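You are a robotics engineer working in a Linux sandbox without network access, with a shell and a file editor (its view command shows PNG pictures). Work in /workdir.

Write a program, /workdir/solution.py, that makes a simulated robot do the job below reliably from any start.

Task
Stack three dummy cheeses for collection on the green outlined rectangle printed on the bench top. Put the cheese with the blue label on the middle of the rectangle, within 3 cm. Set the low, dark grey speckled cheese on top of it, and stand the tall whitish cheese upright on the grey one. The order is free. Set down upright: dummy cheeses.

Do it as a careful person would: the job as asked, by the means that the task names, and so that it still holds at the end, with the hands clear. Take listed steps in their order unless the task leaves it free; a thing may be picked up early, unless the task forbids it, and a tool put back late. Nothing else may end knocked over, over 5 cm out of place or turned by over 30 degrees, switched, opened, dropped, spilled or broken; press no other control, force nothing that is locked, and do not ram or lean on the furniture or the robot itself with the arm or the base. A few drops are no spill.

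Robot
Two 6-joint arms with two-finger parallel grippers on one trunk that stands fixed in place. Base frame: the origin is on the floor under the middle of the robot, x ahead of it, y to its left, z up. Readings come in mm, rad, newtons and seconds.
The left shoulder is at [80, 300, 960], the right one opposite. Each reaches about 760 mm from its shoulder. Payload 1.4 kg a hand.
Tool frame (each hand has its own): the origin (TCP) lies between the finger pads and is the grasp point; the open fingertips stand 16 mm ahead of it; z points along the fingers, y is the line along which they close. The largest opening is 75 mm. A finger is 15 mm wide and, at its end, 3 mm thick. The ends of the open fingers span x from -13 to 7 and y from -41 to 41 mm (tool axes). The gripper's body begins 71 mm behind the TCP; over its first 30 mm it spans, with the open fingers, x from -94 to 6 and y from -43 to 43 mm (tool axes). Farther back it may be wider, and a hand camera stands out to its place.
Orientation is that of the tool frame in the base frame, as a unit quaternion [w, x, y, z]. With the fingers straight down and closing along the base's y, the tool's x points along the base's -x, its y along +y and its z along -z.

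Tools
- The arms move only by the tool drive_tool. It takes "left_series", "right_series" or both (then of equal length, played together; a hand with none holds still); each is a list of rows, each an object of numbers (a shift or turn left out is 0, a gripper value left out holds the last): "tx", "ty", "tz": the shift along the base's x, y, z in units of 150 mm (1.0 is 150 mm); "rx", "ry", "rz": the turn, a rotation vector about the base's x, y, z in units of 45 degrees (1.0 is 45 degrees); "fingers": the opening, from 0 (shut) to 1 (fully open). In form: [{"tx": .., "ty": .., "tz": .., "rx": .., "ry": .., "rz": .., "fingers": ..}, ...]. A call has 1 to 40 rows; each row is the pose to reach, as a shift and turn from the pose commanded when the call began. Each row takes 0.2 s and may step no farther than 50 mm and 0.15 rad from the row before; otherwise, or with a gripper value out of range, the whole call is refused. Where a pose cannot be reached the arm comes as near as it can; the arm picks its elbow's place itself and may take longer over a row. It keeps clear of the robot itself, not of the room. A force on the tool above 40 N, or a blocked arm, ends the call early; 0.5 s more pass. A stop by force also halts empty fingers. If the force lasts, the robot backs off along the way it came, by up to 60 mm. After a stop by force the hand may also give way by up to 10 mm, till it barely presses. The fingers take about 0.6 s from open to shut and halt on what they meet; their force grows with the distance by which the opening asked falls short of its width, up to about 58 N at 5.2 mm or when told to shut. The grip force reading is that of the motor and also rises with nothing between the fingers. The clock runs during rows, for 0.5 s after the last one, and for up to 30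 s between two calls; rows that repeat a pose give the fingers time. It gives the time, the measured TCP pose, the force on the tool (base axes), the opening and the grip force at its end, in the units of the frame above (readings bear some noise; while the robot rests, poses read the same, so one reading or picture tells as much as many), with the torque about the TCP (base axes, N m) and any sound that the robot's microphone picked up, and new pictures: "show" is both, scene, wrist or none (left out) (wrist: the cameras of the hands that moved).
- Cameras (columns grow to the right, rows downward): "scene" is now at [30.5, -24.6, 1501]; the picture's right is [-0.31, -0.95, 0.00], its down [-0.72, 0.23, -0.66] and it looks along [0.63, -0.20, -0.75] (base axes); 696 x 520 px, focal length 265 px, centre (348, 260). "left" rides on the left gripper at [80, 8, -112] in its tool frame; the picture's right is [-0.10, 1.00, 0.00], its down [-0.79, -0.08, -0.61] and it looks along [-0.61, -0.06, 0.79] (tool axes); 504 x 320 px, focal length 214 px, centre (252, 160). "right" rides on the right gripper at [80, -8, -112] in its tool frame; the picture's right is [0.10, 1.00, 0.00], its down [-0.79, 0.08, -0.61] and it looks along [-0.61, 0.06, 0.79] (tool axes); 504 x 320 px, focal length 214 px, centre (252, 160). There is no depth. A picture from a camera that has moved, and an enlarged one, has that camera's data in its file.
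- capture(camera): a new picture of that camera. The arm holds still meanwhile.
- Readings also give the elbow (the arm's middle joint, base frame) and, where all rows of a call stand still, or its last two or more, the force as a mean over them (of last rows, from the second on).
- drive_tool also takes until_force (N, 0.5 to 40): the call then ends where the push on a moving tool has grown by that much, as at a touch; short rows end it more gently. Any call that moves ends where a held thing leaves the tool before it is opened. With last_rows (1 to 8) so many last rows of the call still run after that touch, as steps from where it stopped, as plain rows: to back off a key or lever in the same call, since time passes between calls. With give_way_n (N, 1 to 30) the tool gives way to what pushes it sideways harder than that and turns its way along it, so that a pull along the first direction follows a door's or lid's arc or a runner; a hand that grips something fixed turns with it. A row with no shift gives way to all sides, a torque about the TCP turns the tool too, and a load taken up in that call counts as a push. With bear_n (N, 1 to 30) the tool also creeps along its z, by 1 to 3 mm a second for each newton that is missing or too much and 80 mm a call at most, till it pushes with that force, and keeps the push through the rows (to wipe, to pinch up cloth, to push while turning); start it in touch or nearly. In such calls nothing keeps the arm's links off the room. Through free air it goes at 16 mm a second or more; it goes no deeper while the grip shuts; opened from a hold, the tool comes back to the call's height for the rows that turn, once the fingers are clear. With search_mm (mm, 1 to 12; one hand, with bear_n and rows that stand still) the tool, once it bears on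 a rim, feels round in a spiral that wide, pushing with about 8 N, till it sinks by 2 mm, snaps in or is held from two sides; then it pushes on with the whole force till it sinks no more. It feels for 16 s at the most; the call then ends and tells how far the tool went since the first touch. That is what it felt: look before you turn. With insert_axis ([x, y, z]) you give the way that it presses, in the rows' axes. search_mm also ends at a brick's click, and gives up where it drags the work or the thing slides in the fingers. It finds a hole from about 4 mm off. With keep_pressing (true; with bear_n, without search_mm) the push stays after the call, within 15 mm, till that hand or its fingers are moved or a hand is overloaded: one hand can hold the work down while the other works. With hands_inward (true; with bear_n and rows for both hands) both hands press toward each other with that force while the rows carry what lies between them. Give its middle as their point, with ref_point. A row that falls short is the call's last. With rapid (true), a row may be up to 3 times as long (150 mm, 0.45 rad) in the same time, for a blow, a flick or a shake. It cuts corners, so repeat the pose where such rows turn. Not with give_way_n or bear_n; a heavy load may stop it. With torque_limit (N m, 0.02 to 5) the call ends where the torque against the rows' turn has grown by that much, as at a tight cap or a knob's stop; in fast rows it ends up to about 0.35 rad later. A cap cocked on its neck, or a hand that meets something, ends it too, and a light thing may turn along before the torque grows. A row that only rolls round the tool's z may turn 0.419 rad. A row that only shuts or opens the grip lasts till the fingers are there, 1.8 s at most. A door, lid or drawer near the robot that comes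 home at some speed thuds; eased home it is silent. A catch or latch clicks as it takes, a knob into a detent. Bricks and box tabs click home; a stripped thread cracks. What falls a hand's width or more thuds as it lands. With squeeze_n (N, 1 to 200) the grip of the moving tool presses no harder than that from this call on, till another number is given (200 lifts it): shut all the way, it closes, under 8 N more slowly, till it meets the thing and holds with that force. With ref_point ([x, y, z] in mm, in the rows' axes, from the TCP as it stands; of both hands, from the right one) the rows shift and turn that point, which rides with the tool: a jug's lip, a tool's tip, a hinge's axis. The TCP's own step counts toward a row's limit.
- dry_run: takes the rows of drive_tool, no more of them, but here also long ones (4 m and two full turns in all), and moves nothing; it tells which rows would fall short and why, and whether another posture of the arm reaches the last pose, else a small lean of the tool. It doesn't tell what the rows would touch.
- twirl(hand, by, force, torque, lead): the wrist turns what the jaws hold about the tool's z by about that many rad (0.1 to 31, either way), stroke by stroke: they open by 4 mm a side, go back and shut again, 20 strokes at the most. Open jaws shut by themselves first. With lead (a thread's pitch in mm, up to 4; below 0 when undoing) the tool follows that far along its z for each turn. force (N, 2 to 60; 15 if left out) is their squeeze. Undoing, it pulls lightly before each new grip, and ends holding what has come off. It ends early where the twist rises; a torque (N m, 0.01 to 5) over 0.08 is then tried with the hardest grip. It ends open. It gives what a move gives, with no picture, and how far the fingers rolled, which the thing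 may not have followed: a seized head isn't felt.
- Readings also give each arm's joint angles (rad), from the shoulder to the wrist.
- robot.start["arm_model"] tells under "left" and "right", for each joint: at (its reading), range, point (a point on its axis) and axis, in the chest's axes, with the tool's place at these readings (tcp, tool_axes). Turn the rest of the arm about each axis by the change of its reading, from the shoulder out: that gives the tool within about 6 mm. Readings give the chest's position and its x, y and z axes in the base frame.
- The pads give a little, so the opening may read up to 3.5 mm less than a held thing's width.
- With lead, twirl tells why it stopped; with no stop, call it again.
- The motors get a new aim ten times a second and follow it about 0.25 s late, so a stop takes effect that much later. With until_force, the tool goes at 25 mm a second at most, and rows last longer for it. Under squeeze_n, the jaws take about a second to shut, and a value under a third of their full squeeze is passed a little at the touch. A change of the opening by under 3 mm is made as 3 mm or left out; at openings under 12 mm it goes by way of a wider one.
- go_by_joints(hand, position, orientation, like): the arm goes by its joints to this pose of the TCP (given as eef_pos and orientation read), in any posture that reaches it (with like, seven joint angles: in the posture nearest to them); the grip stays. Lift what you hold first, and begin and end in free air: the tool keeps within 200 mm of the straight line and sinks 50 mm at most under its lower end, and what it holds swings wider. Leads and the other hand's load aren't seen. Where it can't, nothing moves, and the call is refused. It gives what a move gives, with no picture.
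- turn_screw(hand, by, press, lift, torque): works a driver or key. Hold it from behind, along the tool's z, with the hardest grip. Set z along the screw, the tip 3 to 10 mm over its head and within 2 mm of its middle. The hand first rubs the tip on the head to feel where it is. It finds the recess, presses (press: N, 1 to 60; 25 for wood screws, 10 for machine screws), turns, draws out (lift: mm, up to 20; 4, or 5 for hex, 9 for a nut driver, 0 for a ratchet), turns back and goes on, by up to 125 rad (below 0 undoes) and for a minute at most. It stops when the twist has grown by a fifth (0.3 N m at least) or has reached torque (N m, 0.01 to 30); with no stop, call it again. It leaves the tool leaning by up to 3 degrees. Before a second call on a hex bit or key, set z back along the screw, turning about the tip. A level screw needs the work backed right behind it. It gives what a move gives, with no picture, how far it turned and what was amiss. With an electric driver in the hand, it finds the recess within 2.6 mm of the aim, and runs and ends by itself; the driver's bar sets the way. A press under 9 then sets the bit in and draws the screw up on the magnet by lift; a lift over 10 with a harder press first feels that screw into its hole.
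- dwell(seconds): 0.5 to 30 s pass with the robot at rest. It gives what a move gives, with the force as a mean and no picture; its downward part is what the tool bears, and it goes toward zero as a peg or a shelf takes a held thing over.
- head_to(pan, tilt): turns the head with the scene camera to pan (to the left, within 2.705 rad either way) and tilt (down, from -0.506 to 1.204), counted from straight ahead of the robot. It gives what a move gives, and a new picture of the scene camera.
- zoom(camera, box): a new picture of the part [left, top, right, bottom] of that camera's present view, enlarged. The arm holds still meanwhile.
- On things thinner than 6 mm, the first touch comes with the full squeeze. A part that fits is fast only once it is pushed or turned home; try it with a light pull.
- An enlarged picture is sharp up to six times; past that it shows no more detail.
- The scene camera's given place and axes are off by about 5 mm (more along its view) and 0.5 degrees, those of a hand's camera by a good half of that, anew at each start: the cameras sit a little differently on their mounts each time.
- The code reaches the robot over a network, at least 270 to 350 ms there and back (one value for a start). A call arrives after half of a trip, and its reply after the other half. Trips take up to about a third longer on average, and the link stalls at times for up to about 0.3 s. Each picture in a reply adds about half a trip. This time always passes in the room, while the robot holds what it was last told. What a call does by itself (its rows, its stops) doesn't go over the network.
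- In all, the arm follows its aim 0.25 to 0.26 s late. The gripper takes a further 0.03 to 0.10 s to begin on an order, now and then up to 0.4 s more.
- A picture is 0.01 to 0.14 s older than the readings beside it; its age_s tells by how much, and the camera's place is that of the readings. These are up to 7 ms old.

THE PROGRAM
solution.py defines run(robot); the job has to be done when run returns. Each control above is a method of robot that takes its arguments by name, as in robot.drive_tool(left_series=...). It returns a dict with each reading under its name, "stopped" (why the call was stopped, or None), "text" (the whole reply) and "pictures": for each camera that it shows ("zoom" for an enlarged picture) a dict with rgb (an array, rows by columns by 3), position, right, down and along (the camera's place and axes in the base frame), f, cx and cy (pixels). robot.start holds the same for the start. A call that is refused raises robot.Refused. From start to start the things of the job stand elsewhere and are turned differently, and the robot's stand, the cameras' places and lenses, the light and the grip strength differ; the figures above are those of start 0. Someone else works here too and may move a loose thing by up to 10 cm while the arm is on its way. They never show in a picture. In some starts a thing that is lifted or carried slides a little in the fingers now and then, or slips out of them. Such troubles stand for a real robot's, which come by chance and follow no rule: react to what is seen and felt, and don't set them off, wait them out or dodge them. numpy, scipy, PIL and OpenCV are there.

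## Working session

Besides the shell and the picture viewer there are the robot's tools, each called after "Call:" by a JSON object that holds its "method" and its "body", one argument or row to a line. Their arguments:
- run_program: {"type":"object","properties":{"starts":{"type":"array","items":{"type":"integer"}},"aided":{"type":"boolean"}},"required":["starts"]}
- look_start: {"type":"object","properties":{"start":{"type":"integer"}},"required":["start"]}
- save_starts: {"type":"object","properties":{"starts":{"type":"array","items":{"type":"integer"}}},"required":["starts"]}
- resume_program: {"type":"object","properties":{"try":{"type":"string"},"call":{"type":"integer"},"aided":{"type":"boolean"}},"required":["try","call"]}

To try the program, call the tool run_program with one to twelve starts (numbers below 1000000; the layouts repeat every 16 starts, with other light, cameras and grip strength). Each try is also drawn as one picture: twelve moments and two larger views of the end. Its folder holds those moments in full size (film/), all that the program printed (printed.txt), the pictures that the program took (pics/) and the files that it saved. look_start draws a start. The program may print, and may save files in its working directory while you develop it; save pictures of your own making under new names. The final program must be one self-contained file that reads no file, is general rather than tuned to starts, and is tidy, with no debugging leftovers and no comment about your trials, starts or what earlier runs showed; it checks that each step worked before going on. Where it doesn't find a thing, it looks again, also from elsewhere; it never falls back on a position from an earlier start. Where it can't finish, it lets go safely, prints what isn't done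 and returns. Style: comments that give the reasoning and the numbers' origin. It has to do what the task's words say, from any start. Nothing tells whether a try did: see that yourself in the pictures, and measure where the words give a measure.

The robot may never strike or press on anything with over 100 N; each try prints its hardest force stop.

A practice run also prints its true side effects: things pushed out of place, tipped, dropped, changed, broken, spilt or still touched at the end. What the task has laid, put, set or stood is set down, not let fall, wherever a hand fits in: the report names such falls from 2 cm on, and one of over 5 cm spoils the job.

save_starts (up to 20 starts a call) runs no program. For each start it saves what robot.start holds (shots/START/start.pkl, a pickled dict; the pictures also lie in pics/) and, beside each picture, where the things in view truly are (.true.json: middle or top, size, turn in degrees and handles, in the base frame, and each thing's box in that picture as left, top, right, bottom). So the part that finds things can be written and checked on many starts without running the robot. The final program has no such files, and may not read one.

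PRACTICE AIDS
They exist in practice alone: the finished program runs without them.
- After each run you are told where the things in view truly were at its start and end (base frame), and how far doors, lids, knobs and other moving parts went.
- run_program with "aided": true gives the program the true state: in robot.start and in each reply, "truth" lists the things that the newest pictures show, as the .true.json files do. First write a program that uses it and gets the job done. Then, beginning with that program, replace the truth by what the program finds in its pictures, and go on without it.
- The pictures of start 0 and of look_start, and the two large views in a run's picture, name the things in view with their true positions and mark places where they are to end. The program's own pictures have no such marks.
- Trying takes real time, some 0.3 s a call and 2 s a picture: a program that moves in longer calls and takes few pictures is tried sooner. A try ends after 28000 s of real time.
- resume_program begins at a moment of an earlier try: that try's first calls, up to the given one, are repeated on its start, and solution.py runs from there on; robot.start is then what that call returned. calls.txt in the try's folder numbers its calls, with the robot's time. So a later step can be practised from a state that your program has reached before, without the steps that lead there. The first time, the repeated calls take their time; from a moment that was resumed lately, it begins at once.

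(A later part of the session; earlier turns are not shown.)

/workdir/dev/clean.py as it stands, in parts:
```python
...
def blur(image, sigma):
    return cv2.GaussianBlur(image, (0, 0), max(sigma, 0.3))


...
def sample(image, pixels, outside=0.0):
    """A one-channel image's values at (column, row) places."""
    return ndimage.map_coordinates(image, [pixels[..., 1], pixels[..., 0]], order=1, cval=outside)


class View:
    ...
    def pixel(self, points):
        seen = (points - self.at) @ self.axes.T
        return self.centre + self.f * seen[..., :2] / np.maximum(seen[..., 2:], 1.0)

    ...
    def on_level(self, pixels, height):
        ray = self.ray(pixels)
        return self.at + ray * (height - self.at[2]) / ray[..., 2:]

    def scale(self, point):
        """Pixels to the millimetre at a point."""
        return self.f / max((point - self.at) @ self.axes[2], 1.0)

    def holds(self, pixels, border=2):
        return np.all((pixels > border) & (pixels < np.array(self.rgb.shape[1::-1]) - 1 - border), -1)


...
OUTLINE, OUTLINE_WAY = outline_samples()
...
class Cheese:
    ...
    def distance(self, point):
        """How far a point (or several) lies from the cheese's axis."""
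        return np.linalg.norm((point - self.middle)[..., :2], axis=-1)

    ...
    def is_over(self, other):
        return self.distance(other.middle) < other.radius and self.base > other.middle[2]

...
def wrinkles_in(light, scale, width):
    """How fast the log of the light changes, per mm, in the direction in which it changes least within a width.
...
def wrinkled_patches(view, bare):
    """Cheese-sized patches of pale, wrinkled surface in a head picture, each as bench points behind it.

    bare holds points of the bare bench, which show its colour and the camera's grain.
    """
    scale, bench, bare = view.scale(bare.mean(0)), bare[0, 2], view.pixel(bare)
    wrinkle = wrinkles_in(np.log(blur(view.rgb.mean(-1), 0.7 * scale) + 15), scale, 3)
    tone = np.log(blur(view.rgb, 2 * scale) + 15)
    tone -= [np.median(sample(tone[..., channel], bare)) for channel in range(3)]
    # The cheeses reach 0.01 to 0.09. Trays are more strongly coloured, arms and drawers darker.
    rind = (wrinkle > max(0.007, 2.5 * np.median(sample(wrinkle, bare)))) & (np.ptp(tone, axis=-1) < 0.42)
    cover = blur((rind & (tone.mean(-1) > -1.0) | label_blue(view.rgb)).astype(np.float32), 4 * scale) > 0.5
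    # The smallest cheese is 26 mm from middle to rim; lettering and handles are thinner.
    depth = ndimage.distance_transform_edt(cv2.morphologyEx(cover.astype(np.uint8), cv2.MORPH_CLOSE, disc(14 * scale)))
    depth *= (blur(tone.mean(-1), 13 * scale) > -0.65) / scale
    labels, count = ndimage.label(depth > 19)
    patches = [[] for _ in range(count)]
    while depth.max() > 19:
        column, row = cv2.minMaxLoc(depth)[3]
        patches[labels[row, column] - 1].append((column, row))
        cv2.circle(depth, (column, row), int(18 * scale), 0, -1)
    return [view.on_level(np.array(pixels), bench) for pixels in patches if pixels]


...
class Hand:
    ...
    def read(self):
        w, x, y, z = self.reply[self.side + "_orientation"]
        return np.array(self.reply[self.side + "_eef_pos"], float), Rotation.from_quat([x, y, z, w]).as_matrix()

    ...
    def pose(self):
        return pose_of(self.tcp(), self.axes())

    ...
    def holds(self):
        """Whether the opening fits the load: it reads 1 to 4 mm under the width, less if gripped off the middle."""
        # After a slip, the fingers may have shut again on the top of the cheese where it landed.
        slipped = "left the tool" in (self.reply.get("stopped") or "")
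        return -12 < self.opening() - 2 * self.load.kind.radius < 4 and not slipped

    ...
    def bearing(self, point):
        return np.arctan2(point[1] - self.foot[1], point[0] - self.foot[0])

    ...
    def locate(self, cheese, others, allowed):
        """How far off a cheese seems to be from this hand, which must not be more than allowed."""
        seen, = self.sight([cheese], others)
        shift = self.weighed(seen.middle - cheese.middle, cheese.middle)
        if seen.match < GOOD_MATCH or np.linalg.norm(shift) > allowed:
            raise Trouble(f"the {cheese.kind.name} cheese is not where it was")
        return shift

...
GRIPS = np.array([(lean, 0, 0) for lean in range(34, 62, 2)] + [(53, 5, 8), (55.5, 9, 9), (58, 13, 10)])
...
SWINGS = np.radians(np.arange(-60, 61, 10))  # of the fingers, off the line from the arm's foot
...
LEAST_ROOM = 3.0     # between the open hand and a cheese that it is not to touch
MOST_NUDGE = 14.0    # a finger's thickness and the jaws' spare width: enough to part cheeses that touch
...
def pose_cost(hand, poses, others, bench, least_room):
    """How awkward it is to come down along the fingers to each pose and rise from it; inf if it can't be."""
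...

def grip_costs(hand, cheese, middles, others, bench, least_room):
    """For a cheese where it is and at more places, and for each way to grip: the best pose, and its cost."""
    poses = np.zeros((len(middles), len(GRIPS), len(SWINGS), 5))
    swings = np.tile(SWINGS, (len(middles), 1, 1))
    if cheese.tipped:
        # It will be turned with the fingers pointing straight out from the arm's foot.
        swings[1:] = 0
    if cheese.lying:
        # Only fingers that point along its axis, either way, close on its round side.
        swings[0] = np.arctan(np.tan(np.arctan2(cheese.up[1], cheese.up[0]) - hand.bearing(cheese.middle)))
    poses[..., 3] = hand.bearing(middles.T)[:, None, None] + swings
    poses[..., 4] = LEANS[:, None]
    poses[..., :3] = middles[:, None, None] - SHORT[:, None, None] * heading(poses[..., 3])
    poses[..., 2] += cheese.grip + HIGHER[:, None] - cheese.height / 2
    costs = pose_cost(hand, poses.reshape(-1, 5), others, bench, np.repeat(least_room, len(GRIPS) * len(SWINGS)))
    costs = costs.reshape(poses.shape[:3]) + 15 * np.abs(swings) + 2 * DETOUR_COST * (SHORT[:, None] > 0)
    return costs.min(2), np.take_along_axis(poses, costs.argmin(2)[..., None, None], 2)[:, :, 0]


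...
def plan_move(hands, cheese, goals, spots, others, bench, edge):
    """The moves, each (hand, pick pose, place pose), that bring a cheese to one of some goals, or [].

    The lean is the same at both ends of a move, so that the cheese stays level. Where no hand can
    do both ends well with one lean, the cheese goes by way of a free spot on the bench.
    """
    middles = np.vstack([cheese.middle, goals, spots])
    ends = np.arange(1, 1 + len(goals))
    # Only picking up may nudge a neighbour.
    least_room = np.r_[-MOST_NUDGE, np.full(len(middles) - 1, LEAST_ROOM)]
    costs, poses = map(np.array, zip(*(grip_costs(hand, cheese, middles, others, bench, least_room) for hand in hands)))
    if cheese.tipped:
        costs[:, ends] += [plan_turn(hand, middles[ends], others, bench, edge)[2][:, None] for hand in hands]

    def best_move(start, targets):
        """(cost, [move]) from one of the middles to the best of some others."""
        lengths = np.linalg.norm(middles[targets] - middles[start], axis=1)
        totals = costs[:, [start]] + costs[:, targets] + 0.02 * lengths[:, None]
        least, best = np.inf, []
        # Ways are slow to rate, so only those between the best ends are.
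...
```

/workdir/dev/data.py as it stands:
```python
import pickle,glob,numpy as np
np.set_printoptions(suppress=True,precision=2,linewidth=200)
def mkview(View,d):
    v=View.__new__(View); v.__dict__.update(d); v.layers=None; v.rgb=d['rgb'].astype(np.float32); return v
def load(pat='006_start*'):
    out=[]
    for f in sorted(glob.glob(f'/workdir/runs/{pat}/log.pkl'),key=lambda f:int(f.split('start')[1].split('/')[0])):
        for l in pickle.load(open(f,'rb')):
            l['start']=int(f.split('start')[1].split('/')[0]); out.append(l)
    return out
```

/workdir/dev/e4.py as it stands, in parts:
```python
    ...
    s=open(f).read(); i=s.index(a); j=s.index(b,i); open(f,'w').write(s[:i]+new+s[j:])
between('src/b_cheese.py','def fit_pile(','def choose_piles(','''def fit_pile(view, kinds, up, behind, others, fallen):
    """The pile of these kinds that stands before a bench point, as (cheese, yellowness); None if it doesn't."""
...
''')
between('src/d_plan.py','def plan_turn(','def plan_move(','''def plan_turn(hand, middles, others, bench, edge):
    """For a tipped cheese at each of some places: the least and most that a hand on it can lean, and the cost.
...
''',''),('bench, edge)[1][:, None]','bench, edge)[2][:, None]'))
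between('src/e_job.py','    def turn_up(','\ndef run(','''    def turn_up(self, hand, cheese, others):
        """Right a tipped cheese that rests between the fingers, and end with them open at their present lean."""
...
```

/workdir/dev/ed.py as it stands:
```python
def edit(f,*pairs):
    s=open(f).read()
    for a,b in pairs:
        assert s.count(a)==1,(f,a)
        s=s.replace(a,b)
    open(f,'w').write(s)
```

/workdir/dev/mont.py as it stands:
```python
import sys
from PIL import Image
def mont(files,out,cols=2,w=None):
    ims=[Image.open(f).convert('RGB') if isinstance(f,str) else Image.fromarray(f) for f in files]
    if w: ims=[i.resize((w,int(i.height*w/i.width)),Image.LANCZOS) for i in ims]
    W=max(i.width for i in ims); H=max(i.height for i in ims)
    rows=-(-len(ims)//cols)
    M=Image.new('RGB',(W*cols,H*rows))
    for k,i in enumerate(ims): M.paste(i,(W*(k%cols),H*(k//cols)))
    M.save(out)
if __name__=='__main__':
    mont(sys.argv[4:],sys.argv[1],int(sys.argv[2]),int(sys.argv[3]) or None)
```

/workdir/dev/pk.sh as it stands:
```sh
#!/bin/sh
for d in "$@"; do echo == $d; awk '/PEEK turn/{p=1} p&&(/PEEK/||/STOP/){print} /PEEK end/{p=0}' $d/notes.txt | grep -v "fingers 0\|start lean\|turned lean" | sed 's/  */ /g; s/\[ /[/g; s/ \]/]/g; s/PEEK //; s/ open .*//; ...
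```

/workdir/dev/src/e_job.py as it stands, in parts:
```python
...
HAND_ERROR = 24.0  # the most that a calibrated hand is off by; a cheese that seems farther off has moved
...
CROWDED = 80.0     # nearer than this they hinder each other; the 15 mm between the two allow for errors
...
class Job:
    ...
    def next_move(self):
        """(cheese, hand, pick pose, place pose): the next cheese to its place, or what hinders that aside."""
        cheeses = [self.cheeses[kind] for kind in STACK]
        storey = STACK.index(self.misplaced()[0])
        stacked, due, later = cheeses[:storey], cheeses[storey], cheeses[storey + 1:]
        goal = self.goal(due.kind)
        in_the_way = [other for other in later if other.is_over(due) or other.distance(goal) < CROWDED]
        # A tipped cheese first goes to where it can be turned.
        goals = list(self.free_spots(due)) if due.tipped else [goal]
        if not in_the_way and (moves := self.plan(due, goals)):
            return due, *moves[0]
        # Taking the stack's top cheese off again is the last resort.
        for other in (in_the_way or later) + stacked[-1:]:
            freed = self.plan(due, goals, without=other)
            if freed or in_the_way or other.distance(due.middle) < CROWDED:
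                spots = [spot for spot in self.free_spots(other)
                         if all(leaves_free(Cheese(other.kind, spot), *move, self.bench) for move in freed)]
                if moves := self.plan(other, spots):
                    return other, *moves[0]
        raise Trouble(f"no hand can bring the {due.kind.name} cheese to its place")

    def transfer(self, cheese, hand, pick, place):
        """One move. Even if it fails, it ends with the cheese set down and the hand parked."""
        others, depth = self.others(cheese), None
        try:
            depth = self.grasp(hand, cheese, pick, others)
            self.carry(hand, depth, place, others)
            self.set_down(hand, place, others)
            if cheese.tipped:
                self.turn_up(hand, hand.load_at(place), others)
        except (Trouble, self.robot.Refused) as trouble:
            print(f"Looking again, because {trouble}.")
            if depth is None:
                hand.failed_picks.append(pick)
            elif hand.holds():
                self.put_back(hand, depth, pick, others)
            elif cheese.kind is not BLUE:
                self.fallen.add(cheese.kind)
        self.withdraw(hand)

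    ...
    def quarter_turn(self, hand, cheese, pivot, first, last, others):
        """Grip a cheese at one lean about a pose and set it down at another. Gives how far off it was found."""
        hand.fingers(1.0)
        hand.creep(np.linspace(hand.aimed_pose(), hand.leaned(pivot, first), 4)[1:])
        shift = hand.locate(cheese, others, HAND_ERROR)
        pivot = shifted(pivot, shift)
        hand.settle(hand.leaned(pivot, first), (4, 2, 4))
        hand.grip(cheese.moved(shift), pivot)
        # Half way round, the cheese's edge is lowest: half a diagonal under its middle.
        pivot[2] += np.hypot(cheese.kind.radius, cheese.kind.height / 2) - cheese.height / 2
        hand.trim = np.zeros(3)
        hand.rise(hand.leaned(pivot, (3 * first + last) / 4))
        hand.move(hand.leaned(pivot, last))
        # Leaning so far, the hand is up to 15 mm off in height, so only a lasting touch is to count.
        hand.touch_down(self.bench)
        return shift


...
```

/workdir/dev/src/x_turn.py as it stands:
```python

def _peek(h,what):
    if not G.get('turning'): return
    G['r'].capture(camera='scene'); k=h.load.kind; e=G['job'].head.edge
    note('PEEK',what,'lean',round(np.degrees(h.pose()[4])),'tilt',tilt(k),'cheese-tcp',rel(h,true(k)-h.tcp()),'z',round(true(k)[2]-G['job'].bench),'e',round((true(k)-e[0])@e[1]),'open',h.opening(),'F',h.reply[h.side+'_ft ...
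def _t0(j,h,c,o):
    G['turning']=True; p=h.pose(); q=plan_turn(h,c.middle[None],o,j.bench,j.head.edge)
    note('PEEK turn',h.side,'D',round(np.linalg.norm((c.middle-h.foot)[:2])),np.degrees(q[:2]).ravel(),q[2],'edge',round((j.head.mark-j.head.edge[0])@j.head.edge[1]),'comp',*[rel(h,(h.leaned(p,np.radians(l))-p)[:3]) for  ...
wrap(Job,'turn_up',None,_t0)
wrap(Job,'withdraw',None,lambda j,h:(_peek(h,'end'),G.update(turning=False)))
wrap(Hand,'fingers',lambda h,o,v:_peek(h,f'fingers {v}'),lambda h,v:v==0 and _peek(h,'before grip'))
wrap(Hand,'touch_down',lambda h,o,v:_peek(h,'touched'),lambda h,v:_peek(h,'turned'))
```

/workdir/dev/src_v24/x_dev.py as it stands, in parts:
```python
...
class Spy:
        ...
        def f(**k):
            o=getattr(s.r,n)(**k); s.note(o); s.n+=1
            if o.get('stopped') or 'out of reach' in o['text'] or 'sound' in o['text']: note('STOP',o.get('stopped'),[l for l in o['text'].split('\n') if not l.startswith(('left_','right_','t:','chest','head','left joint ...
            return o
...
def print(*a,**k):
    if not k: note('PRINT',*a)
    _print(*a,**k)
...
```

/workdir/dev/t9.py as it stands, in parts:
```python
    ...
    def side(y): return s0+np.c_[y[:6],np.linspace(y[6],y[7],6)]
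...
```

```bash
cd /workdir/dev; export OMP_NUM_THREADS=1 OPENBLAS_NUM_THREADS=1; cat > e5.py <<'E'
from ed import edit
edit('src/e_job.py',
("""        shift = hand.locate(cheese, others, HAND_ERROR)
        pivot = shifted""","""        # At the greater lean the camera is under the bench's edge and sees nothing.
        shift = hand.locate(cheese, others, HAND_ERROR) if first < last else np.zeros(3)
        pivot = shifted"""),
("if other.is_over(due) or other.distance(goal) < CROWDED]","if other.tipped or other.is_over(due) or other.distance(goal) < CROWDED]"))
edit('src/d_plan.py',
("def grip_costs(hand, cheese, middles, others, bench, least_room):","def grip_costs(hand, cheese, middles, ends, others, bench):"),
('''"""For a cheese where it is and at more places, and for each way to grip: the best pose, and its cost."""
''','''"""For a cheese where it is, at its goals (ends) and at halts, and each way to grip: the least cost, its pose."""
'''),
("""    if cheese.tipped:
        # It will be turned with the fingers pointing straight out from the arm's foot.
        swings[1:] = 0
    if cheese.lying:
        # Only fingers that point along its axis, either way, close on its round side.
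        swings[0] = np.arctan(np.tan(np.arctan2(cheese.up[1], cheese.up[0]) - hand.bearing(cheese.middle)))
""","""    if cheese.lying:
        # Only fingers that point along its axis, either way, close on its round side. At a halt it
        # is laid pointing away from the robot's middle, which suits both hands.
        ways = np.vstack([cheese.up, middles[1:]])
        swings[:] = np.arctan(np.tan(np.arctan2(ways[:, 1], ways[:, 0]) - hand.bearing(middles.T)))[:, None, None]
    if cheese.tipped:
        # It will be turned with the fingers pointing straight out from the arm's foot.
        swings[ends] = 0
"""),
("""    costs = pose_cost(hand, poses.reshape(-1, 5), others, bench, np.repeat(least_room, len(GRIPS) * len(SWINGS)))
""","""    # Only picking up may nudge a neighbour.
    least_room = np.r_[-MOST_NUDGE, np.full(len(middles) - 1, LEAST_ROOM)]
    costs = pose_cost(hand, poses.reshape(-1, 5), others, bench, np.repeat(least_room, len(GRIPS) * len(SWINGS)))
"""),
("""    # Only picking up may nudge a neighbour.
    least_room = np.r_[-MOST_NUDGE, np.full(len(middles) - 1, LEAST_ROOM)]
    costs, poses = map(np.array, zip(*(grip_costs(hand, cheese, middles, others, bench, least_room) for hand in hands)))
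""","""    costs, poses = map(np.array, zip(*(grip_costs(hand, cheese, middles, ends, others, bench) for hand in hands)))
"""))
E
python3 e5.py; ./mk.sh dev "x_drop.py x_turn.py"; awk 'length>120' clean.py;  python3 t42.py tall [0,1,2,3] '[0,3,6,7,14]'
```

```text
1495 /workdir/solution.py
0 [ 515. -115.] ['FAIL no hand can bring the tall cheese to its place'] 2.9
0 [ 515. -115.] ['tr l48 s-1 TURN l15-95 c8 e57 y100', 'tr l34 s0'] 1.5
0 [ 515. -115.] ['tl l46 s35 TURN l14-99 c0 e57 y200', 'tr l36 s0'] 1.6
0 [ 515. -115.] ['tl l42 s-31 TURN l10-97 c0 e57 y240', 'tr l46 s0'] 1.7
3 [ 565. -165.] ['FAIL no hand can bring the tall cheese to its place'] 2.4
3 [ 565. -165.] ['tl l48 s-44 TURN l19-99 c8 e57 y240', 'tr l48 s0'] 1.7
3 [ 565. -165.] ['gr l46 s0', 'tr l58 s41', 'tr l48 s-29 TURN l16-97 c4 e57 y80', 'gr l44 s0', 'tr l52 s0'] 3.3
3 [ 565. -165.] ['tl l54 s-27 TURN l19-99 c8 e57 y240', 'tr l46 s0'] 1.7
6 [ 565. -165.] ['tr l50 s-15 TURN l14-94 c8 e57 y100', 'tr l36 s0'] 1.6
6 [ 565. -165.] ['gr l40 s-20', 'tr l48 s53 TURN l18-98 c8 e57 y80', 'gr l40 s-10', 'tr l52 s0'] 4.1
6 [ 565. -165.] ['FAIL no hand can bring the tall cheese to its place'] 2.8
6 [ 565. -165.] ['tr l48 s-20 TURN l23-99 c24 e57 y100', 'tr l46 s0'] 1.6
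7 [ 615. -115.] ['tl l48 s29 TURN l21-97 c24 e57 y260', 'tr l58 s0'] 1.9
7 [ 615. -115.] ['tr l50 s48', 'tl l46 s32 TURN l20-96 c24 e57 y260', 'tl l48 s0', 'tr l54 s0'] 2.0
7 [ 615. -115.] ['tl l54 s46 TURN l19-97 c16 e57 y260', 'tl l48 s0', 'tr l54 s0'] 1.7
7 [ 615. -115.] ['tl l50 s-29 TURN l20-97 c20 e57 y260', 'tr l58 s0'] 2.0
14 [ 424. -163.] ['tl l50 s-4 TURN l26-99 c36 e57 y100', 'tr l34 s0'] 1.8
14 [ 424. -163.] ['tl l48 s-24 TURN l24-99 c28 e57 y100', 'tr l34 s0'] 1.7
14 [ 424. -163.] ['tr l38 s-2', 'tl l48 s32 TURN l25-99 c32 e57 y100', 'tr l34 s0'] 1.7
14 [ 424. -163.] ['tr l42 s13', 'tl l48 s31 TURN l23-99 c24 e57 y100', 'tl l52 s0'] 1.8
```

Call:
{"method": "run_program", "body": {
  "starts": [200,206,210,211],
  "aided": true
}}

```text
start 200: the program ran to its end; ended at 563 s after 313 calls; force stops 0; side effects: none; picture: runs/030_start200/film.png
truly, at the start (base frame, mm): blue-labelled dummy cheese middle [576.0, 68.0, 948.0], turned 101.0 degrees; green pick-up mark top [565.0, -65.0, 930.0], turned -90.0 degrees; ash grey dummy cheese middle [495.0, 110.0, 947.0], turned -90.0 degrees; tall white dummy cheese middle [521.0, 216.0, 959.0], turned -144.0 degrees; top right drawer middle [629.0, 105.0, 798.0], slid to 0.0 (shut 0.0, open 380.0); second right drawer middle [629.0, 105.0, 649.0], slid to 0.0 (shut 0.0, open 380.0)
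truly, at the end (base frame, mm): blue-labelled dummy cheese middle [567.0, -61.0, 948.0], turned 70.0 degrees; green pick-up mark top [565.0, -65.0, 930.0], turned -90.0 degrees; ash grey dummy cheese middle [570.0, -63.0, 983.0], turned -105.0 degrees; tall white dummy cheese middle [572.0, -63.0, 1029.0], turned -110.0 degrees; round dummy cheese middle [810.0, 235.0, 954.0], turned -90.0 degrees; pass tray middle [800.0, 190.0, 955.0], turned -90.0 degrees; top right drawer middle [629.0, 105.0, 798.0], slid to 0.0 (shut 0.0, open 380.0); reject tray middle [800.0, -50.0, 955.0], turned -90.0 degrees
truly, parts that move: top right drawer slides from 0 (shut) to 380 (open) mm: 0 at the start, 0 to 0 on the way, 0 at the end; second right drawer slides from 0 (shut) to 380 (open) mm: 0 at the start, 0 to 0 on the way, 0 at the end
Looking again, because the tall cheese is not where it was.
Looking again, because dropped on purpose.
DROP tall d=31 gap=29 along=68 aside=2 z=25 tilts [0, 0, 93]
Looking again, because a move was stopped in row 9 (left hand): the held thing left the tool.
Looking again, because the grey cheese is not where it was.

start 206: the program ran to its end; ended at 501 s after 258 calls; force stops 0; side effects: tall cheese tipped; picture: runs/030_start206/film.png
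truly, at the start (base frame, mm): blue-labelled dummy cheese middle [538.0, -76.0, 948.0], turned -159.0 degrees; green pick-up mark top [424.0, -163.0, 930.0], turned -135.0 degrees; ash grey dummy cheese middle [472.0, 4.0, 947.0], turned 63.0 degrees; tall white dummy cheese middle [594.0, 28.0, 959.0], turned -135.0 degrees; reject tray middle [601.0, -318.0, 955.0], turned -135.0 degrees; undersized dummy cheese middle [629.0, -290.0, 947.0], turned -135.0 degrees; top right drawer middle [590.0, -88.0, 798.0], slid to 0.0 (shut 0.0, open 380.0)
truly, at the end (base frame, mm): blue-labelled dummy cheese middle [425.0, -161.0, 948.0], turned -157.0 degrees; green pick-up mark top [424.0, -163.0, 930.0], turned -135.0 degrees; ash grey dummy cheese middle [426.0, -162.0, 983.0], turned 28.0 degrees; tall white dummy cheese middle [507.0, -75.0, 954.0], turned 77.0 degrees; reject tray middle [601.0, -318.0, 955.0], turned -135.0 degrees; undersized dummy cheese middle [629.0, -290.0, 947.0], turned -135.0 degrees; pass tray middle [771.0, -149.0, 955.0], turned -135.0 degrees; top right drawer middle [590.0, -88.0, 798.0], slid to 0.0 (shut 0.0, open 380.0); round dummy cheese middle [810.0, -124.0, 954.0], turned -135.0 degrees; emergency stop middle [772.0, -567.0, 1023.0], slid to 0.0 (shut 0.0, open 7.0); suction cup middle [877.0, -297.0, 949.0], turned -135.0 degrees; scan button middle [826.0, -522.0, 1000.0], slid to -0.0 (shut 0.0, open 4.0); reset button middle [862.0, -487.0, 1000.0], slid to -0.0 (shut 0.0, open 4.0)
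truly, parts that move: top right drawer slides from 0 (shut) to 380 (open) mm: 0 at the start, 0 to 0 on the way, 0 at the end; emergency stop slides from 0 (shut) to 7 (open) mm: 0 at the start, 0 to 0 on the way, 0 at the end; scan button slides from 0 (shut) to 4 (open) mm: -0 at the start, -0 to -0 on the way, -0 at the end; second right drawer slides from 0 (shut) to 380 (open) mm: 0 at the start, 0 to 0 on the way, 0 at the end; reset button slides from 0 (shut) to 4 (open) mm: -0 at the start, -0 to -0 on the way, -0 at the end
Looking again, because a move was stopped in row 4 (right hand): the held thing left the tool.
Looking again, because dropped on purpose.
DROP tall d=36 gap=29 along=61 aside=9 z=25 tilts [0, 0, 93]
Looking again, because the tall cheese is not where it was.
Looking again, because the tall cheese is not where it was.
Looking again, because the tall cheese is not where it was.
Looking again, because the tall cheese is not where it was.
Looking again, because the tall cheese is not where it was.
Looking again, because the tall cheese is not where it was.
Looking again, because the tall cheese is not where it was.
Not done, because too many moves went wrong. Not seen in place: the tall cheese.

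start 210: the program ran to its end; ended at 417 s after 226 calls; force stops 0; side effects: tall cheese tipped; picture: runs/030_start210/film.png
truly, at the start (base frame, mm): blue-labelled dummy cheese middle [598.0, -17.0, 948.0], turned -167.0 degrees; green pick-up mark top [565.0, -165.0, 930.0], turned -90.0 degrees; ash grey dummy cheese middle [483.0, 4.0, 947.0], turned -45.0 degrees; tall white dummy cheese middle [537.0, 108.0, 959.0], turned -57.0 degrees; top right drawer middle [629.0, 5.0, 798.0], slid to 0.0 (shut 0.0, open 380.0)
truly, at the end (base frame, mm): blue-labelled dummy cheese middle [606.0, -245.0, 948.0], turned 102.0 degrees; green pick-up mark top [565.0, -165.0, 930.0], turned -90.0 degrees; ash grey dummy cheese middle [505.0, -244.0, 947.0], turned -142.0 degrees; tall white dummy cheese middle [556.0, -105.0, 954.0], turned 180.0 degrees
truly, parts that move: top right drawer slides from 0 (shut) to 380 (open) mm: 0 at the start, 0 to 0 on the way, 0 at the end; second right drawer slides from 0 (shut) to 380 (open) mm: 0 at the start, 0 to 0 on the way, 0 at the end; third right drawer slides from 0 (shut) to 380 (open) mm: 0 at the start, 0 to 0 on the way, 0 at the end
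Looking again, because the fingers did not get down beside the blue-labelled cheese.
Looking again, because a move was stopped in row 7 (right hand): the held thing left the tool.
Looking again, because a move was stopped in row 5 (right hand): the held thing left the tool.
Looking again, because dropped on purpose.
DROP tall d=37 gap=18 along=61 aside=1 z=25 tilts [0, 0, 93]
Not done, because the three cheeses could not all be found on the bench. Not seen in place: the blue-labelled, the grey, the tall cheese.

start 211: the program ran to its end; ended at 327 s after 189 calls; force stops 0; side effects: none; picture: runs/030_start211/film.png
truly, at the start (base frame, mm): blue-labelled dummy cheese middle [577.0, -30.0, 948.0], turned -161.0 degrees; green pick-up mark top [565.0, -165.0, 930.0], turned -90.0 degrees; ash grey dummy cheese middle [484.0, -20.0, 947.0], turned 163.0 degrees; tall white dummy cheese middle [534.0, 106.0, 959.0], turned -69.0 degrees; top right drawer middle [629.0, 5.0, 798.0], slid to 0.0 (shut 0.0, open 380.0)
truly, at the end (base frame, mm): blue-labelled dummy cheese middle [566.0, -166.0, 948.0], turned -174.0 degrees; green pick-up mark top [565.0, -165.0, 930.0], turned -90.0 degrees; ash grey dummy cheese middle [567.0, -171.0, 983.0], turned 96.0 degrees; tall white dummy cheese middle [568.0, -171.0, 1029.0], turned -64.0 degrees; reject tray middle [800.0, -150.0, 955.0], turned -90.0 degrees; undersized dummy cheese middle [800.0, -110.0, 947.0], turned -90.0 degrees; round dummy cheese middle [810.0, 135.0, 954.0], turned -90.0 degrees; pass tray middle [800.0, 90.0, 955.0], turned -90.0 degrees; wire rack middle [835.0, 470.0, 936.0], turned -89.0 degrees
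truly, parts that move: top right drawer slides from 0 (shut) to 380 (open) mm: 0 at the start, 0 to 0 on the way, 0 at the end; second right drawer slides from 0 (shut) to 380 (open) mm: 0 at the start, 0 to 0 on the way, 0 at the end
Looking again, because dropped on purpose.
DROP tall d=31 gap=15 along=66 aside=6 z=25 tilts [0, 0, 93]
```

```bash
cd /workdir/runs; ../dev/pk.sh 030_start200 030_start211; for d in 030_start206 030_start210; do echo; awk '/DROP/{p=1} p&&(/PEEK/||/STOP/||/sight tall/||/MOVE/||/SURVEY/||/PRINT/){print}' $d/notes.txt | sed 's/  */ /g; s/\[ /[/g; s/ \]/]/g; s/ open .*//; s/ err\[[^]]*\]//g' | cut -c1-150 | head -16; done
```

```text
== 030_start200
143 turn left D 485 [14. 97.] [0.] edge 117 comp [-0.2 0. 1.] [2.4 -0. -1.9]
146 fingers 1.0 lean 34 tilt 93 [6.2 -0.6 -25.3] z 25 e 57
151 before grip lean 97 tilt 93 [-1.1 -0.7 -1.3] z 25 e 57
177 touched lean 15 tilt 1 [0.1 0.3 -3.] z 29 e 39
179 fingers 1.0 lean 14 tilt 0 [0.9 0.2 4.1] z 29 e 39
181 end lean 35 tilt 0 [0.8 -0.8 6.4] z 29 e 39
== 030_start211
117 turn left D 492 [14. 95.] [4.] edge 117 comp [4.7 -0. -9.] [-9.3 0. 4.1]
120 fingers 1.0 lean 54 tilt 93 [-0.1 -5.9 -1.9] z 25 e 59
125 before grip lean 95 tilt 93 [15.4 -6.1 -6.7] z 25 e 59
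152 touched lean 16 tilt 1 [5.4 -3.7 4.] z 29 e 59
154 fingers 1.0 lean 15 tilt 0 [4.8 -4.1 7.3] z 29 e 59
156 end lean 53 tilt 0 [9.1 -3.9 7.5] z 29 e 59

120 PRINT DROP tall d=36 gap=29 along=61 aside=9 z=25 tilts [0, 0, 93]
122 SURVEY 37 grey [-0.5 -2.2 53.] q0.48 t0| blue [-0.3 1. 18.] q0.53 t0| tall [33.3 54.8 26.] q0.47 t93|
122 MOVE grey right [417.5 -169.4 990.2] [40.1 46.] [319. -181.7 954.2] [24.5 46.] reach [128. 179.9]
149 SURVEY 55 blue [-0.1 1.3 18.] q0.46 t0| grey [-92.6 -12.8 17.] q0.55 t0| tall [33.1 54.9 26.] q0.49 t93|
149 MOVE tall right [451. -112.4 958.2] [60. 34.] [502.5 -82.2 958.2] [-9.3 34.] reach [111.9 65.]
151 sight tall q0.48 vs guess [1.3 -3.2 -2.1] vs true [1.5 -2.2 -1.1] vs tcp [58.8 -1.2 -86.1] tilt 93
154 sight tall q0.66 vs guess [-1.6 3. 1.2] vs true [-0.7 0.8 0.6] vs tcp [23.4 3.3 -36.2] tilt 93
161 sight tall q0.65 vs guess [-3. 0.2 2.5] vs true [1.5 -0.2 1.8] vs tcp [-3. 0.2 2.5] tilt 91
164 sight tall q0.72 vs guess [-1.8 -0. -0.1] vs true [1.3 -0.9 1.2] vs tcp [-3.6 0.2 2.] tilt 91
169 PEEK turn right D 493 [17. 57.] [inf] edge 116 comp [1.3 -0. -4.6] [-11.6 0. 8.3]
170 PEEK start lean 34 tilt 92 cheese-tcp [-5.1 2. 1.6] z 25 e 112
171 PEEK end lean 34 tilt 92 cheese-tcp [-5.1 2. 1.6] z 25 e 112
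177 SURVEY 68 blue [0. 1.3 18.] q0.54 t0| grey [-92.3 -12.8 17.] q0.63 t0| tall [77.4 88.9 29.] q0.45 t93|
177 MOVE grey right [325.6 -180. 954.2] [24.3 46.] [418. -165.9 990.2] [20.5 46.] reach [180. 179.6]
203 SURVEY 74 grey [2.9 0.5 53.] q0.48 t0| blue [-0.4 1.1 18.] q0.55 t0| tall [77.5 88.8 29.] q0.45 t93|
203 MOVE tall right [495.5 -78.4 967.2] [17. 34.] [420.8 -166.7 1037.2] [20.3 34.] reach [82.3 108.6]

149 PRINT DROP tall d=37 gap=18 along=61 aside=1 z=25 tilts [0, 0, 93]
152 SURVEY 44 grey [3.1 -8.1 53.] q0.48 t0| blue [1.2 -2. 18.] q0.24 t0| tall [-8.3 60.9 26.] q0.47 t93|
152 MOVE grey right [566.8 -165.8 985.5] [64.8 48.] [503.5 -237.5 949.5] [8. 48.] reach [43.2 179.]
181 SURVEY 58 tall [-8.3 61. 26.] q0.44 t93| blue [0.7 -0.5 18.] q0.46 t0| grey [-60.1 -79.4 17.] q0.62 t0|
181 MOVE blue right [564.4 -158.2 949.5] [75.7 50.] [603.5 -237.8 949.5] [26.5 50.] reach [38.7 96.9]
226 PRINT Not done, because the three cheeses could not all be found on the bench. Not seen in place: the blue-labelled, the grey, the tall cheese.
```

```bash
cd /workdir/dev; export OMP_NUM_THREADS=1 OPENBLAS_NUM_THREADS=1; cat t41.py; cat t43.py; tail -12 ../runs/030_start210/notes.txt | cut -c1-150
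```

```text
# replay the logged surveys, allowing tipped cheeses
import sys,time
exec(open(sys.argv[1]).read())
from data import *
from multiprocessing import Pool
K=dict(blue=BLUE,grey=GREY,tall=TALL)
_cp=choose_piles; LAST=[0,0]; cv2.setNumThreads(1)
def choose_piles(p,e): LAST[:]=list(p),_cp(p,e); return LAST[1]
_t=taper; TP={}
def taper(v,c,o):
    t=_t(v,c,o); TP[tuple(c.middle)]=t; return t
def one(f):
    L=[l for l in pickle.load(open(f,'rb')) if l['tag']=='head' and l['true']]
    S=[]
    for l in L:
        if S and l['n']==S[-1][-1]['n']+1: S[-1].append(l)
        else: S.append([l])
    out=[]
    for s in S:
        if len(sys.argv)>3 and not any((t or 0)>15 for t in s[-1]['tilt'].values()): continue
        h=Head(None); h.mark_axes,h.mark=s[0]['mark']; V=[mkview(View,l['view']) for l in s]
        h.overview=lambda:V[0]; it=iter(V[1:]); h.look=lambda p:next(it); t0=time.process_time(); LAST[:]=[],None
        try: c=h.cheeses([np.array([60.,300,0]),np.array([60.,-300,0])],{GREY,TALL})
        except StopIteration: c=LAST[1]
        dt=time.process_time()-t0
        T=s[-1]['true']; run=f.split('/')[-2]
        if not c: print('FAIL',run,s[0]['n'],len(s),round(dt),'s',flush=True); continue
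        for k in K:
            q=c[K[k]]; tl=s[-1].get('tilt',{}).get(k) or 0; got=round(np.degrees(np.arccos(q.up[2])))
            rival=max([p[0][0].match for p in LAST[0] if p[0][0].lying!=q.lying and np.linalg.norm(p[0][0].middle-q.middle)<25]+[0])
            if tl>15 or got: print('WRONG' if abs(got-tl)>20 else 'ok',run,s[0]['n'],k,tl,got,'q',round(q.match,2),'rival',round(rival,2),'taper',round(TP.get(tuple(q.middle),9),2),'yaw',round(np.degrees(np.arctan2(q.up[1],q.up[0]))),q.middle-T[k],round(dt),'s',flush=True)
            else: out.append((q.match,np.linalg.norm(q.middle-T[k]),q.match-rival,TP.get(tuple(q.middle),np.nan),dt,run,s[0]['n'],k))
    return out
R=sum(Pool(2).map(one,sorted(glob.glob(f'/workdir/runs/{sys.argv[2]}/log.pkl')),1),[])
for k in K:
    print(k,len([r for r in R if r[-1]==k]),'match, err, lead over lying, taper, time'); print(np.nanpercentile([r[:5] for r in R if r[-1]==k],[0,1,5,50,95,99,100],axis=0).T)
import pickle,sys,numpy as np
from mont import mont
ims=[]
for r in sys.argv[1:]:
    L=[l for l in pickle.load(open(f'/workdir/runs/{r}/log.pkl','rb')) if l['tag']=='sight' and any((t or 0)>15 for t in l['tilt'].values())]
    print(r,[l['n'] for l in L]); ims+=[l['view']['rgb'] for l in L[2:6]]+[np.zeros((320,504,3),np.uint8)]*(4-len(L[2:6]))
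mont(ims,'/workdir/pics/a.png',4,360)
199       to [ 599.  -242.2  948.3] off [ 0.3 -0.1  2.4] trim [ 2.6 -1.7  7.5] z 950.7 F [2.7, -0.1, 1.0] 57.9
199    touch_down 944.3
200       to [ 599.3 -242.2  947.7] off [ 0.8 -1.   2.7] trim [ 2.3 -1.6  5.6] z 950.4 F [5.5, -0.1, 0.3] 57.9
201       to [ 599.3 -242.2  945.2] off [ 1.9 -1.6  4.8] trim [ 2.3 -1.6  5.6] z 950.0 F [3.1, -0.5, 2.4] 57.9
202       to [ 599.3 -242.2  949.2] off [ 1.8 -1.7  1. ] trim [ 2.3 -1.6  5.6] z 950.2 F [-0.4, 0.8, -0.6] 57.9
202    touched 5.9
203    fingers 74.9
204       to [ 530.8 -276.4 1013.5] off [ 5.2 -3.6  5.5] trim [ 2.3 -1.6  5.6] z 1019.0 F [4.5, 0.5, 1.3] 74.9
205       to [ 460.  -300.  1097.5] off [ 1.9 -2.  -5.6] trim [0. 0. 0.] z 1091.9 F [0.3, -1.7, -2.6] 74.9
208       to [ 460.  -300.  1207.5] off [ 2.4 -1.9 -6.7] trim [0. 0. 0.] z 1200.8 F [-0.4, -0.7, -2.0] 74.9
209       to [ 460.   300.  1207.5] off [ 1.4 -0.7 -9.9] trim [0. 0. 0.] z 1197.6 F [-0.7, -1.3, -1.8] 74.9
226 PRINT Not done, because the three cheeses could not all be found on the bench. Not seen in place: the blue-labelled, the grey, the tall cheese.
```

```bash
cd /workdir/dev; python3 - <<'E'
import pickle,numpy as np
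from mont import mont
L=[l for l in pickle.load(open('/workdir/runs/030_start210/log.pkl','rb')) if l['tag']=='head' and l['n']>205]
print([(l['n'],round(l['view']['f'])) for l in L])
mont([l['view']['rgb'] for l in L if l['view']['f']<900][:4],'/workdir/pics/a.png',2,560)
E
```

```text
[(206, 705), (207, 1774), (211, 1774), (212, 705), (213, 1774), (215, 1589), (216, 705), (217, 1774), (218, 1781), (219, 1774), (220, 1781), (222, 1774), (223, 705), (225, 1781), (226, 705)]
```

View /workdir/pics/a.png

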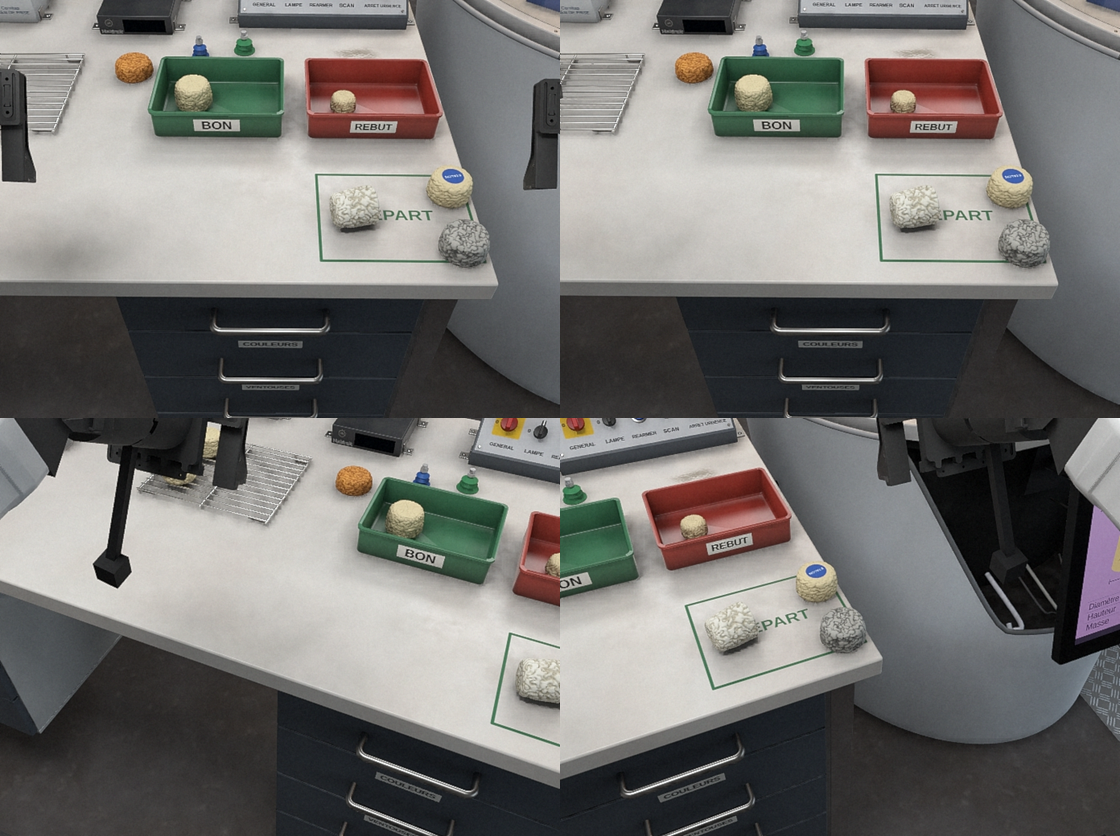

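```bash
cd /workdir/dev; export OMP_NUM_THREADS=1 OPENBLAS_NUM_THREADS=1; cat > t47.py <<'E'
exec(open('clean.py').read())
from data import *
from mont import mont
L=[l for l in pickle.load(open('/workdir/runs/030_start210/log.pkl','rb')) if l['tag']=='head' and l['n']>175]
A,m=L[0]['mark']
for l in L:
    v=mkview(View,l['view'])
    if v.f<900:
        P=wrinkled_patches(v,m+0.7*OUTLINE@A.T)
        bare=v.pixel(m+0.7*OUTLINE@A.T); scale=v.scale(m)
        w=wrinkles_in(np.log(blur(v.rgb.mean(-1),0.7*scale)+15),scale,3)
        print(l['n'],[np.rint(p.mean(0)[:2]).tolist() for p in P if p[0,0]<750],'bare',np.percentile(sample(w,bare),[10,25,50])*1000,{k:round(1000*float(sample(blur(w,10*scale),v.pixel(p[None]))[0])) for k,p in l['true'].items()})
E
python3 t47.py
```

```text
179 [[575.0, -124.0], [512.0, -244.0]] bare [2.93 3.7  8.8 ] {'blue': 35, 'grey': 50, 'tall': 32}
206 [[513.0, -244.0]] bare [ 3.19  3.65 17.19] {'blue': 27, 'grey': 50, 'tall': 32}
212 [[513.0, -242.0]] bare [ 2.96  3.89 17.8 ] {'blue': 26, 'grey': 50, 'tall': 32}
216 [[558.0, 537.0], [311.0, 196.0], [576.0, -109.0]] bare [0. 0. 0.] {'blue': 0, 'grey': 0, 'tall': 32}
223 [] bare [ 2.9   3.91 19.95] {'blue': 28, 'grey': 50, 'tall': 32}
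226 [] bare [ 2.97  3.4  19.29] {'blue': 27, 'grey': 52, 'tall': 33}
```

```bash
cd /workdir/dev; export OMP_NUM_THREADS=1 OPENBLAS_NUM_THREADS=1; cat > t48.py <<'E'
exec(open('clean.py').read())
from data import *
from multiprocessing import Pool
def one(f):
    out=[]
    try: L=[l for l in pickle.load(open(f,'rb')) if l['tag']=='head' and l['true'] and l['view']['f']<900]
    except Exception: return out
    for l in L:
        v=mkview(View,l['view']); A,m=l['mark']
        bare=v.pixel(m+0.7*OUTLINE@A.T); scale=v.scale(m)
        if not v.holds(bare).all() or np.isnan(l['true']['blue']).any(): continue
        w=wrinkles_in(np.log(blur(v.rgb.mean(-1),0.7*scale)+15),scale,3)
        a,b=np.percentile(sample(w,bare),[12.5,50])*1000
        out.append((a,b,b/a,min(1000*float(sample(blur(w,10*scale),v.pixel(p[None]),1)[0]) for p in l['true'].values())))
    return out
R=np.array(sum(Pool(2).map(one,sorted(glob.glob('/workdir/runs/0*/log.pkl')),1),[]))
np.set_printoptions(precision=2,suppress=True)
print(len(R)); print(np.nanpercentile(R,[0,5,25,50,75,95,99,100],axis=0).T)
E
python3 t48.py; sed -n 1,40p t21.py
```

```text
629
[[ 0.95  1.12  1.54  1.92  2.82  3.51  3.68  3.87]
 [ 1.2   1.45  2.    2.53  3.66  4.3   5.53 19.95]
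 [ 1.1   1.14  1.19  1.25  1.35  1.59  2.76  6.41]
 [22.17 26.97 31.74 35.63 40.65 53.37 60.4  71.63]]
# replay the logged surveys
import sys
exec(open(sys.argv[1]).read())
from data import *
from multiprocessing import Pool
K=dict(blue=BLUE,grey=GREY,tall=TALL)
_cp=choose_piles; LAST=[0,0]; cv2.setNumThreads(1)
def choose_piles(p,e): LAST[:]=list(p),_cp(p,e); return LAST[1]
def one(f):
    L=[l for l in pickle.load(open(f,'rb')) if l['tag']=='head' and l['true']]
    S=[]
    for l in L:
        if S and l['n']==S[-1][-1]['n']+1: S[-1].append(l)
        else: S.append([l])
    out=[]
    for s in S:
        h=Head(None); h.mark_axes,h.mark=s[0]['mark']; V=[mkview(View,l['view']) for l in s]
        h.overview=lambda:V[0]; it=iter(V[1:]); h.look=lambda p:next(it)
        try: c=h.cheeses([np.array([60.,300,0]),np.array([60.,-300,0])])
        except StopIteration: c=LAST[1]
        T=s[-1]['true']; N={v:k for k,v in K.items()}
        for p in LAST[0]:
            d=[min(np.linalg.norm(q.middle-T[k]) for k in K if (k=='tall')==(q.kind is TALL)) for q,_ in p]
            if max(d)>8: print('  false pile',f.split('/')[-2],s[0]['n'],[(N[q.kind],round(float(q.match),2),round(e)) for (q,_),e in zip(p,d)])
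        if not c: print('FAIL',f,s[0]['n']); continue
        for k in K: out.append((c[K[k]].match,np.linalg.norm(c[K[k]].middle-s[-1]['true'][k]),f.split('/')[-2],s[0]['n'],k))
    return out
R=sum(Pool(2).map(one,sorted(glob.glob(f'/workdir/runs/{sys.argv[2]}/log.pkl'))),[])
print(len(R),'match',np.percentile([r[0] for r in R],[0,1,5,50]),'err',np.nanpercentile([r[1] for r in R],[50,95,99,100]))
print([(round(float(r[0]),2),*r[2:]) for r in sorted(R)[:6]])
print([(round(float(r[1]),1),*r[2:]) for r in sorted(R,key=lambda r:-r[1])[:4]])
```

```bash
cd /workdir/dev; export OMP_NUM_THREADS=1 OPENBLAS_NUM_THREADS=1; cp clean.py clean_old.py; cat > e5.py <<'E'
from ed import edit
edit('src/b_cheese.py',
("""    tone = np.log(blur(view.rgb, 2 * scale) + 15)
    tone -= [np.median(sample(tone[..., channel], bare)) for channel in range(3)]
    # The cheeses reach 0.01 to 0.09. Trays are more strongly coloured, arms and drawers darker.
    rind = (wrinkle > max(0.007, 2.5 * np.median(sample(wrinkle, bare)))) & (np.ptp(tone, axis=-1) < 0.42)
""","""    # The cheeses reach 0.01 to 0.09. They may cover most of those points, so the smoothest eighth give the grain.
    grain = sample(wrinkle, bare, outside=1.0)
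    smooth = max(0.007, 3 * np.quantile(grain, 1 / 8))
    tone = np.log(blur(view.rgb, 2 * scale) + 15)
    tone -= [np.median(sample(tone[..., channel], bare[grain < smooth])) for channel in range(3)]
    # Trays are more strongly coloured, arms and drawers darker.
    rind = (wrinkle > smooth) & (np.ptp(tone, axis=-1) < 0.42)
"""),
("bare holds points of the bare bench, which","bare holds points of the plain bench top, which"))
E
python3 e5.py; ./mk.sh dev "x_drop.py x_turn.py"; cat > t49.py <<'E'
O={}; exec(open('clean_old.py').read(),O)
exec(open('clean.py').read())
from data import *
from multiprocessing import Pool
cv2.setNumThreads(1)
feet=np.array([[60.,300,0],[60,-300,0]])
def one(f):
    out=[]
    try: L=[l for l in pickle.load(open(f,'rb')) if l['tag']=='head' and l['true'] and l['view']['f']<900]
    except Exception: return out
    for l in L:
        v=mkview(View,l['view']); A,m=l['mark']; r=[]
        if np.isnan(l['true']['blue']).any(): continue
        T=[v.on_level(v.pixel(p),m[2]) for p in l['true'].values() if p[2]>900 and v.holds(v.pixel(p),20)]
        for fn in (O['wrinkled_patches'],wrinkled_patches):
            P=np.vstack(fn(v,m+0.7*OUTLINE@A.T)+[np.zeros((0,3))]); P=P[np.linalg.norm((P[:,None]-feet)[...,:2],axis=-1).min(1)<740]
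            d=np.linalg.norm(P[:,None]-np.reshape(T,(-1,3)),axis=-1)
            r+=[(d.min(0,initial=99)>25).sum(),(d.min(1,initial=99)>45).sum()]
        out.append((r,f.split('/')[-2],l['n']))
    return out
R=sum(Pool(2).map(one,sorted(glob.glob('/workdir/runs/0*/log.pkl')),1),[])
print(len(R),'old missed,false; new missed,false',np.sum([r[0] for r in R],0))
print([(r[1],r[2],[int(x) for x in r[0]]) for r in R if r[0][2] or r[0][0]])
E
python3 t49.py
```

```text
1498 /workdir/solution.py
636 old missed,false; new missed,false [  10 2255    0 1076]
[('030_start210', 206, [2, 0, 0, 0]), ('030_start210', 212, [2, 0, 0, 0]), ('030_start210', 223, [3, 0, 0, 11]), ('030_start210', 226, [3, 0, 0, 1])]
```

```bash
cd /workdir/dev; export OMP_NUM_THREADS=1 OPENBLAS_NUM_THREADS=1; cat > e5.py <<'E'
from ed import edit
edit('src/d_plan.py',
("def grip_costs(hand, cheese, middles, ends, others, bench):","def grip_costs(hand, cheese, middles, others, bench):"),
('''"""For a cheese where it is, at its goals (ends) and at halts, and each way to grip: the least cost, its pose."""
''','''"""For a cheese where it is and at more places, and for each way to grip: the least cost, and its pose."""
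'''),
("""    if cheese.lying:
        # Only fingers that point along its axis, either way, close on its round side. At a halt it
        # is laid pointing away from the robot's middle, which suits both hands.
        ways = np.vstack([cheese.up, middles[1:]])
        swings[:] = np.arctan(np.tan(np.arctan2(ways[:, 1], ways[:, 0]) - hand.bearing(middles.T)))[:, None, None]
    if cheese.tipped:
        # It will be turned with the fingers pointing straight out from the arm's foot.
        swings[ends] = 0
""","""    if cheese.tipped:
        # It will be turned with the fingers pointing straight out from the arm's foot.
        swings[1:] = 0
    if cheese.lying:
        # Only fingers that point along its axis, either way, close on its round side.
        swings[0] = np.arctan(np.tan(np.arctan2(cheese.up[1], cheese.up[0]) - hand.bearing(cheese.middle)))
"""),
("grip_costs(hand, cheese, middles, ends, others, bench) for","grip_costs(hand, cheese, middles, others, bench) for"),
("""    middles = np.vstack([cheese.middle, goals, spots])
""","""    # A lying cheese makes no halt, as it would be left pointing the wrong way for the other hand.
    middles = np.vstack([cheese.middle, goals] + ([] if cheese.lying else [spots]))
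"""))
E
python3 e5.py; ./mk.sh dev "x_drop.py x_turn.py"; awk 'length>120' clean.py;  python3 t42.py tall [1,2] '[3,6,7,14]'; python3 t13.py | tail -20
```

```text
1497 /workdir/solution.py
3 [ 565. -165.] ['tl l48 s-44 TURN l19-99 c8 e57 y240', 'tr l48 s0'] 1.1
3 [ 565. -165.] ['gr l46 s0', 'br l34 s0', 'FAIL no hand can bring the blue-labelled cheese to its place'] 3.5
6 [ 565. -165.] ['gr l40 s-20', 'tr l48 s53 TURN l18-98 c8 e57 y80', 'gr l40 s-10', 'tr l52 s0'] 2.7
6 [ 565. -165.] ['FAIL no hand can bring the tall cheese to its place'] 2.1
7 [ 615. -115.] ['gr l50 s0', 'br l46 s10', 'FAIL no hand can bring the blue-labelled cheese to its place'] 4.2
7 [ 615. -115.] ['tl l54 s46 TURN l19-97 c16 e57 y260', 'tl l48 s0', 'tr l54 s0'] 1.1
14 [ 424. -163.] ['tl l48 s-24 TURN l24-99 c28 e57 y100', 'tr l34 s0'] 1.1
14 [ 424. -163.] ['FAIL no hand can bring the tall cheese to its place'] 1.3
0 True ['br l38 16x135', 'gr l46 16x60,52x120', 'tr l52 16x125,17x5,86x140'] 3.0
1 True ['br l46 16x105', 'gr l46 16x80,52x120', 'tl l48 16x90', 'tr l52 16x95,86x135'] 4.2
2 True ['br l46 16x160', 'gr l46 16x80,52x120', 'tr l52 16x155,86x135'] 3.4
3 True ['br l44 16x145', 'gr l46 16x60,52x115', 'tr l52 16x155,86x135'] 3.2
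4 True ['bl l46 16x20,22x120,16x45', 'gr l46 16x85,52x115', 'tl l58 16x190,86x115'] 3.4
5 True ['bl l46 22x135,16x10', 'gr l46 16x60,52x120', 'tl l58 16x155,86x115'] 2.7
6 True ['br l34 16x85', 'gr l46 16x65,52x115', 'tr l52 16x135,86x135'] 2.7
7 True ['bl l48 16x135', 'br l44 16x80', 'gr l46 16x60,52x120', 'tl l48 16x95', 'tr l52 16x95,86x135'] 5.5
8 True ['bl l48 16x140', 'gr l46 16x85,52x115', 'tl l58 16x185,86x115'] 3.6
9 True ['br l36 16x125', 'gr l46 16x55,52x120', 'tr l52 16x135,86x135'] 3.2
10 True ['bl l46 22x140,16x25', 'gr l46 16x70,52x115', 'tl l58 16x155,86x115'] 2.7
11 True ['br l48 16x165', 'gr l46 16x60,52x120', 'tr l58 16x155,86x140'] 3.1
12 True ['br l46 16x160', 'gr l46 16x65,52x120', 'tr l52 16x160,86x135'] 3.2
13 True ['br l40 16x140', 'gr l46 16x95,52x120', 'tr l54 16x150,86x140'] 3.1
14 True ['br l34 16x150', 'gr l46 16x80,52x105', 'tl l52 16x150,86x125'] 2.8
15 True ['br l44 16x120', 'gr l46 16x85,52x120', 'tl l48 16x70', 'tr l52 16x95,86x135'] 3.6
```

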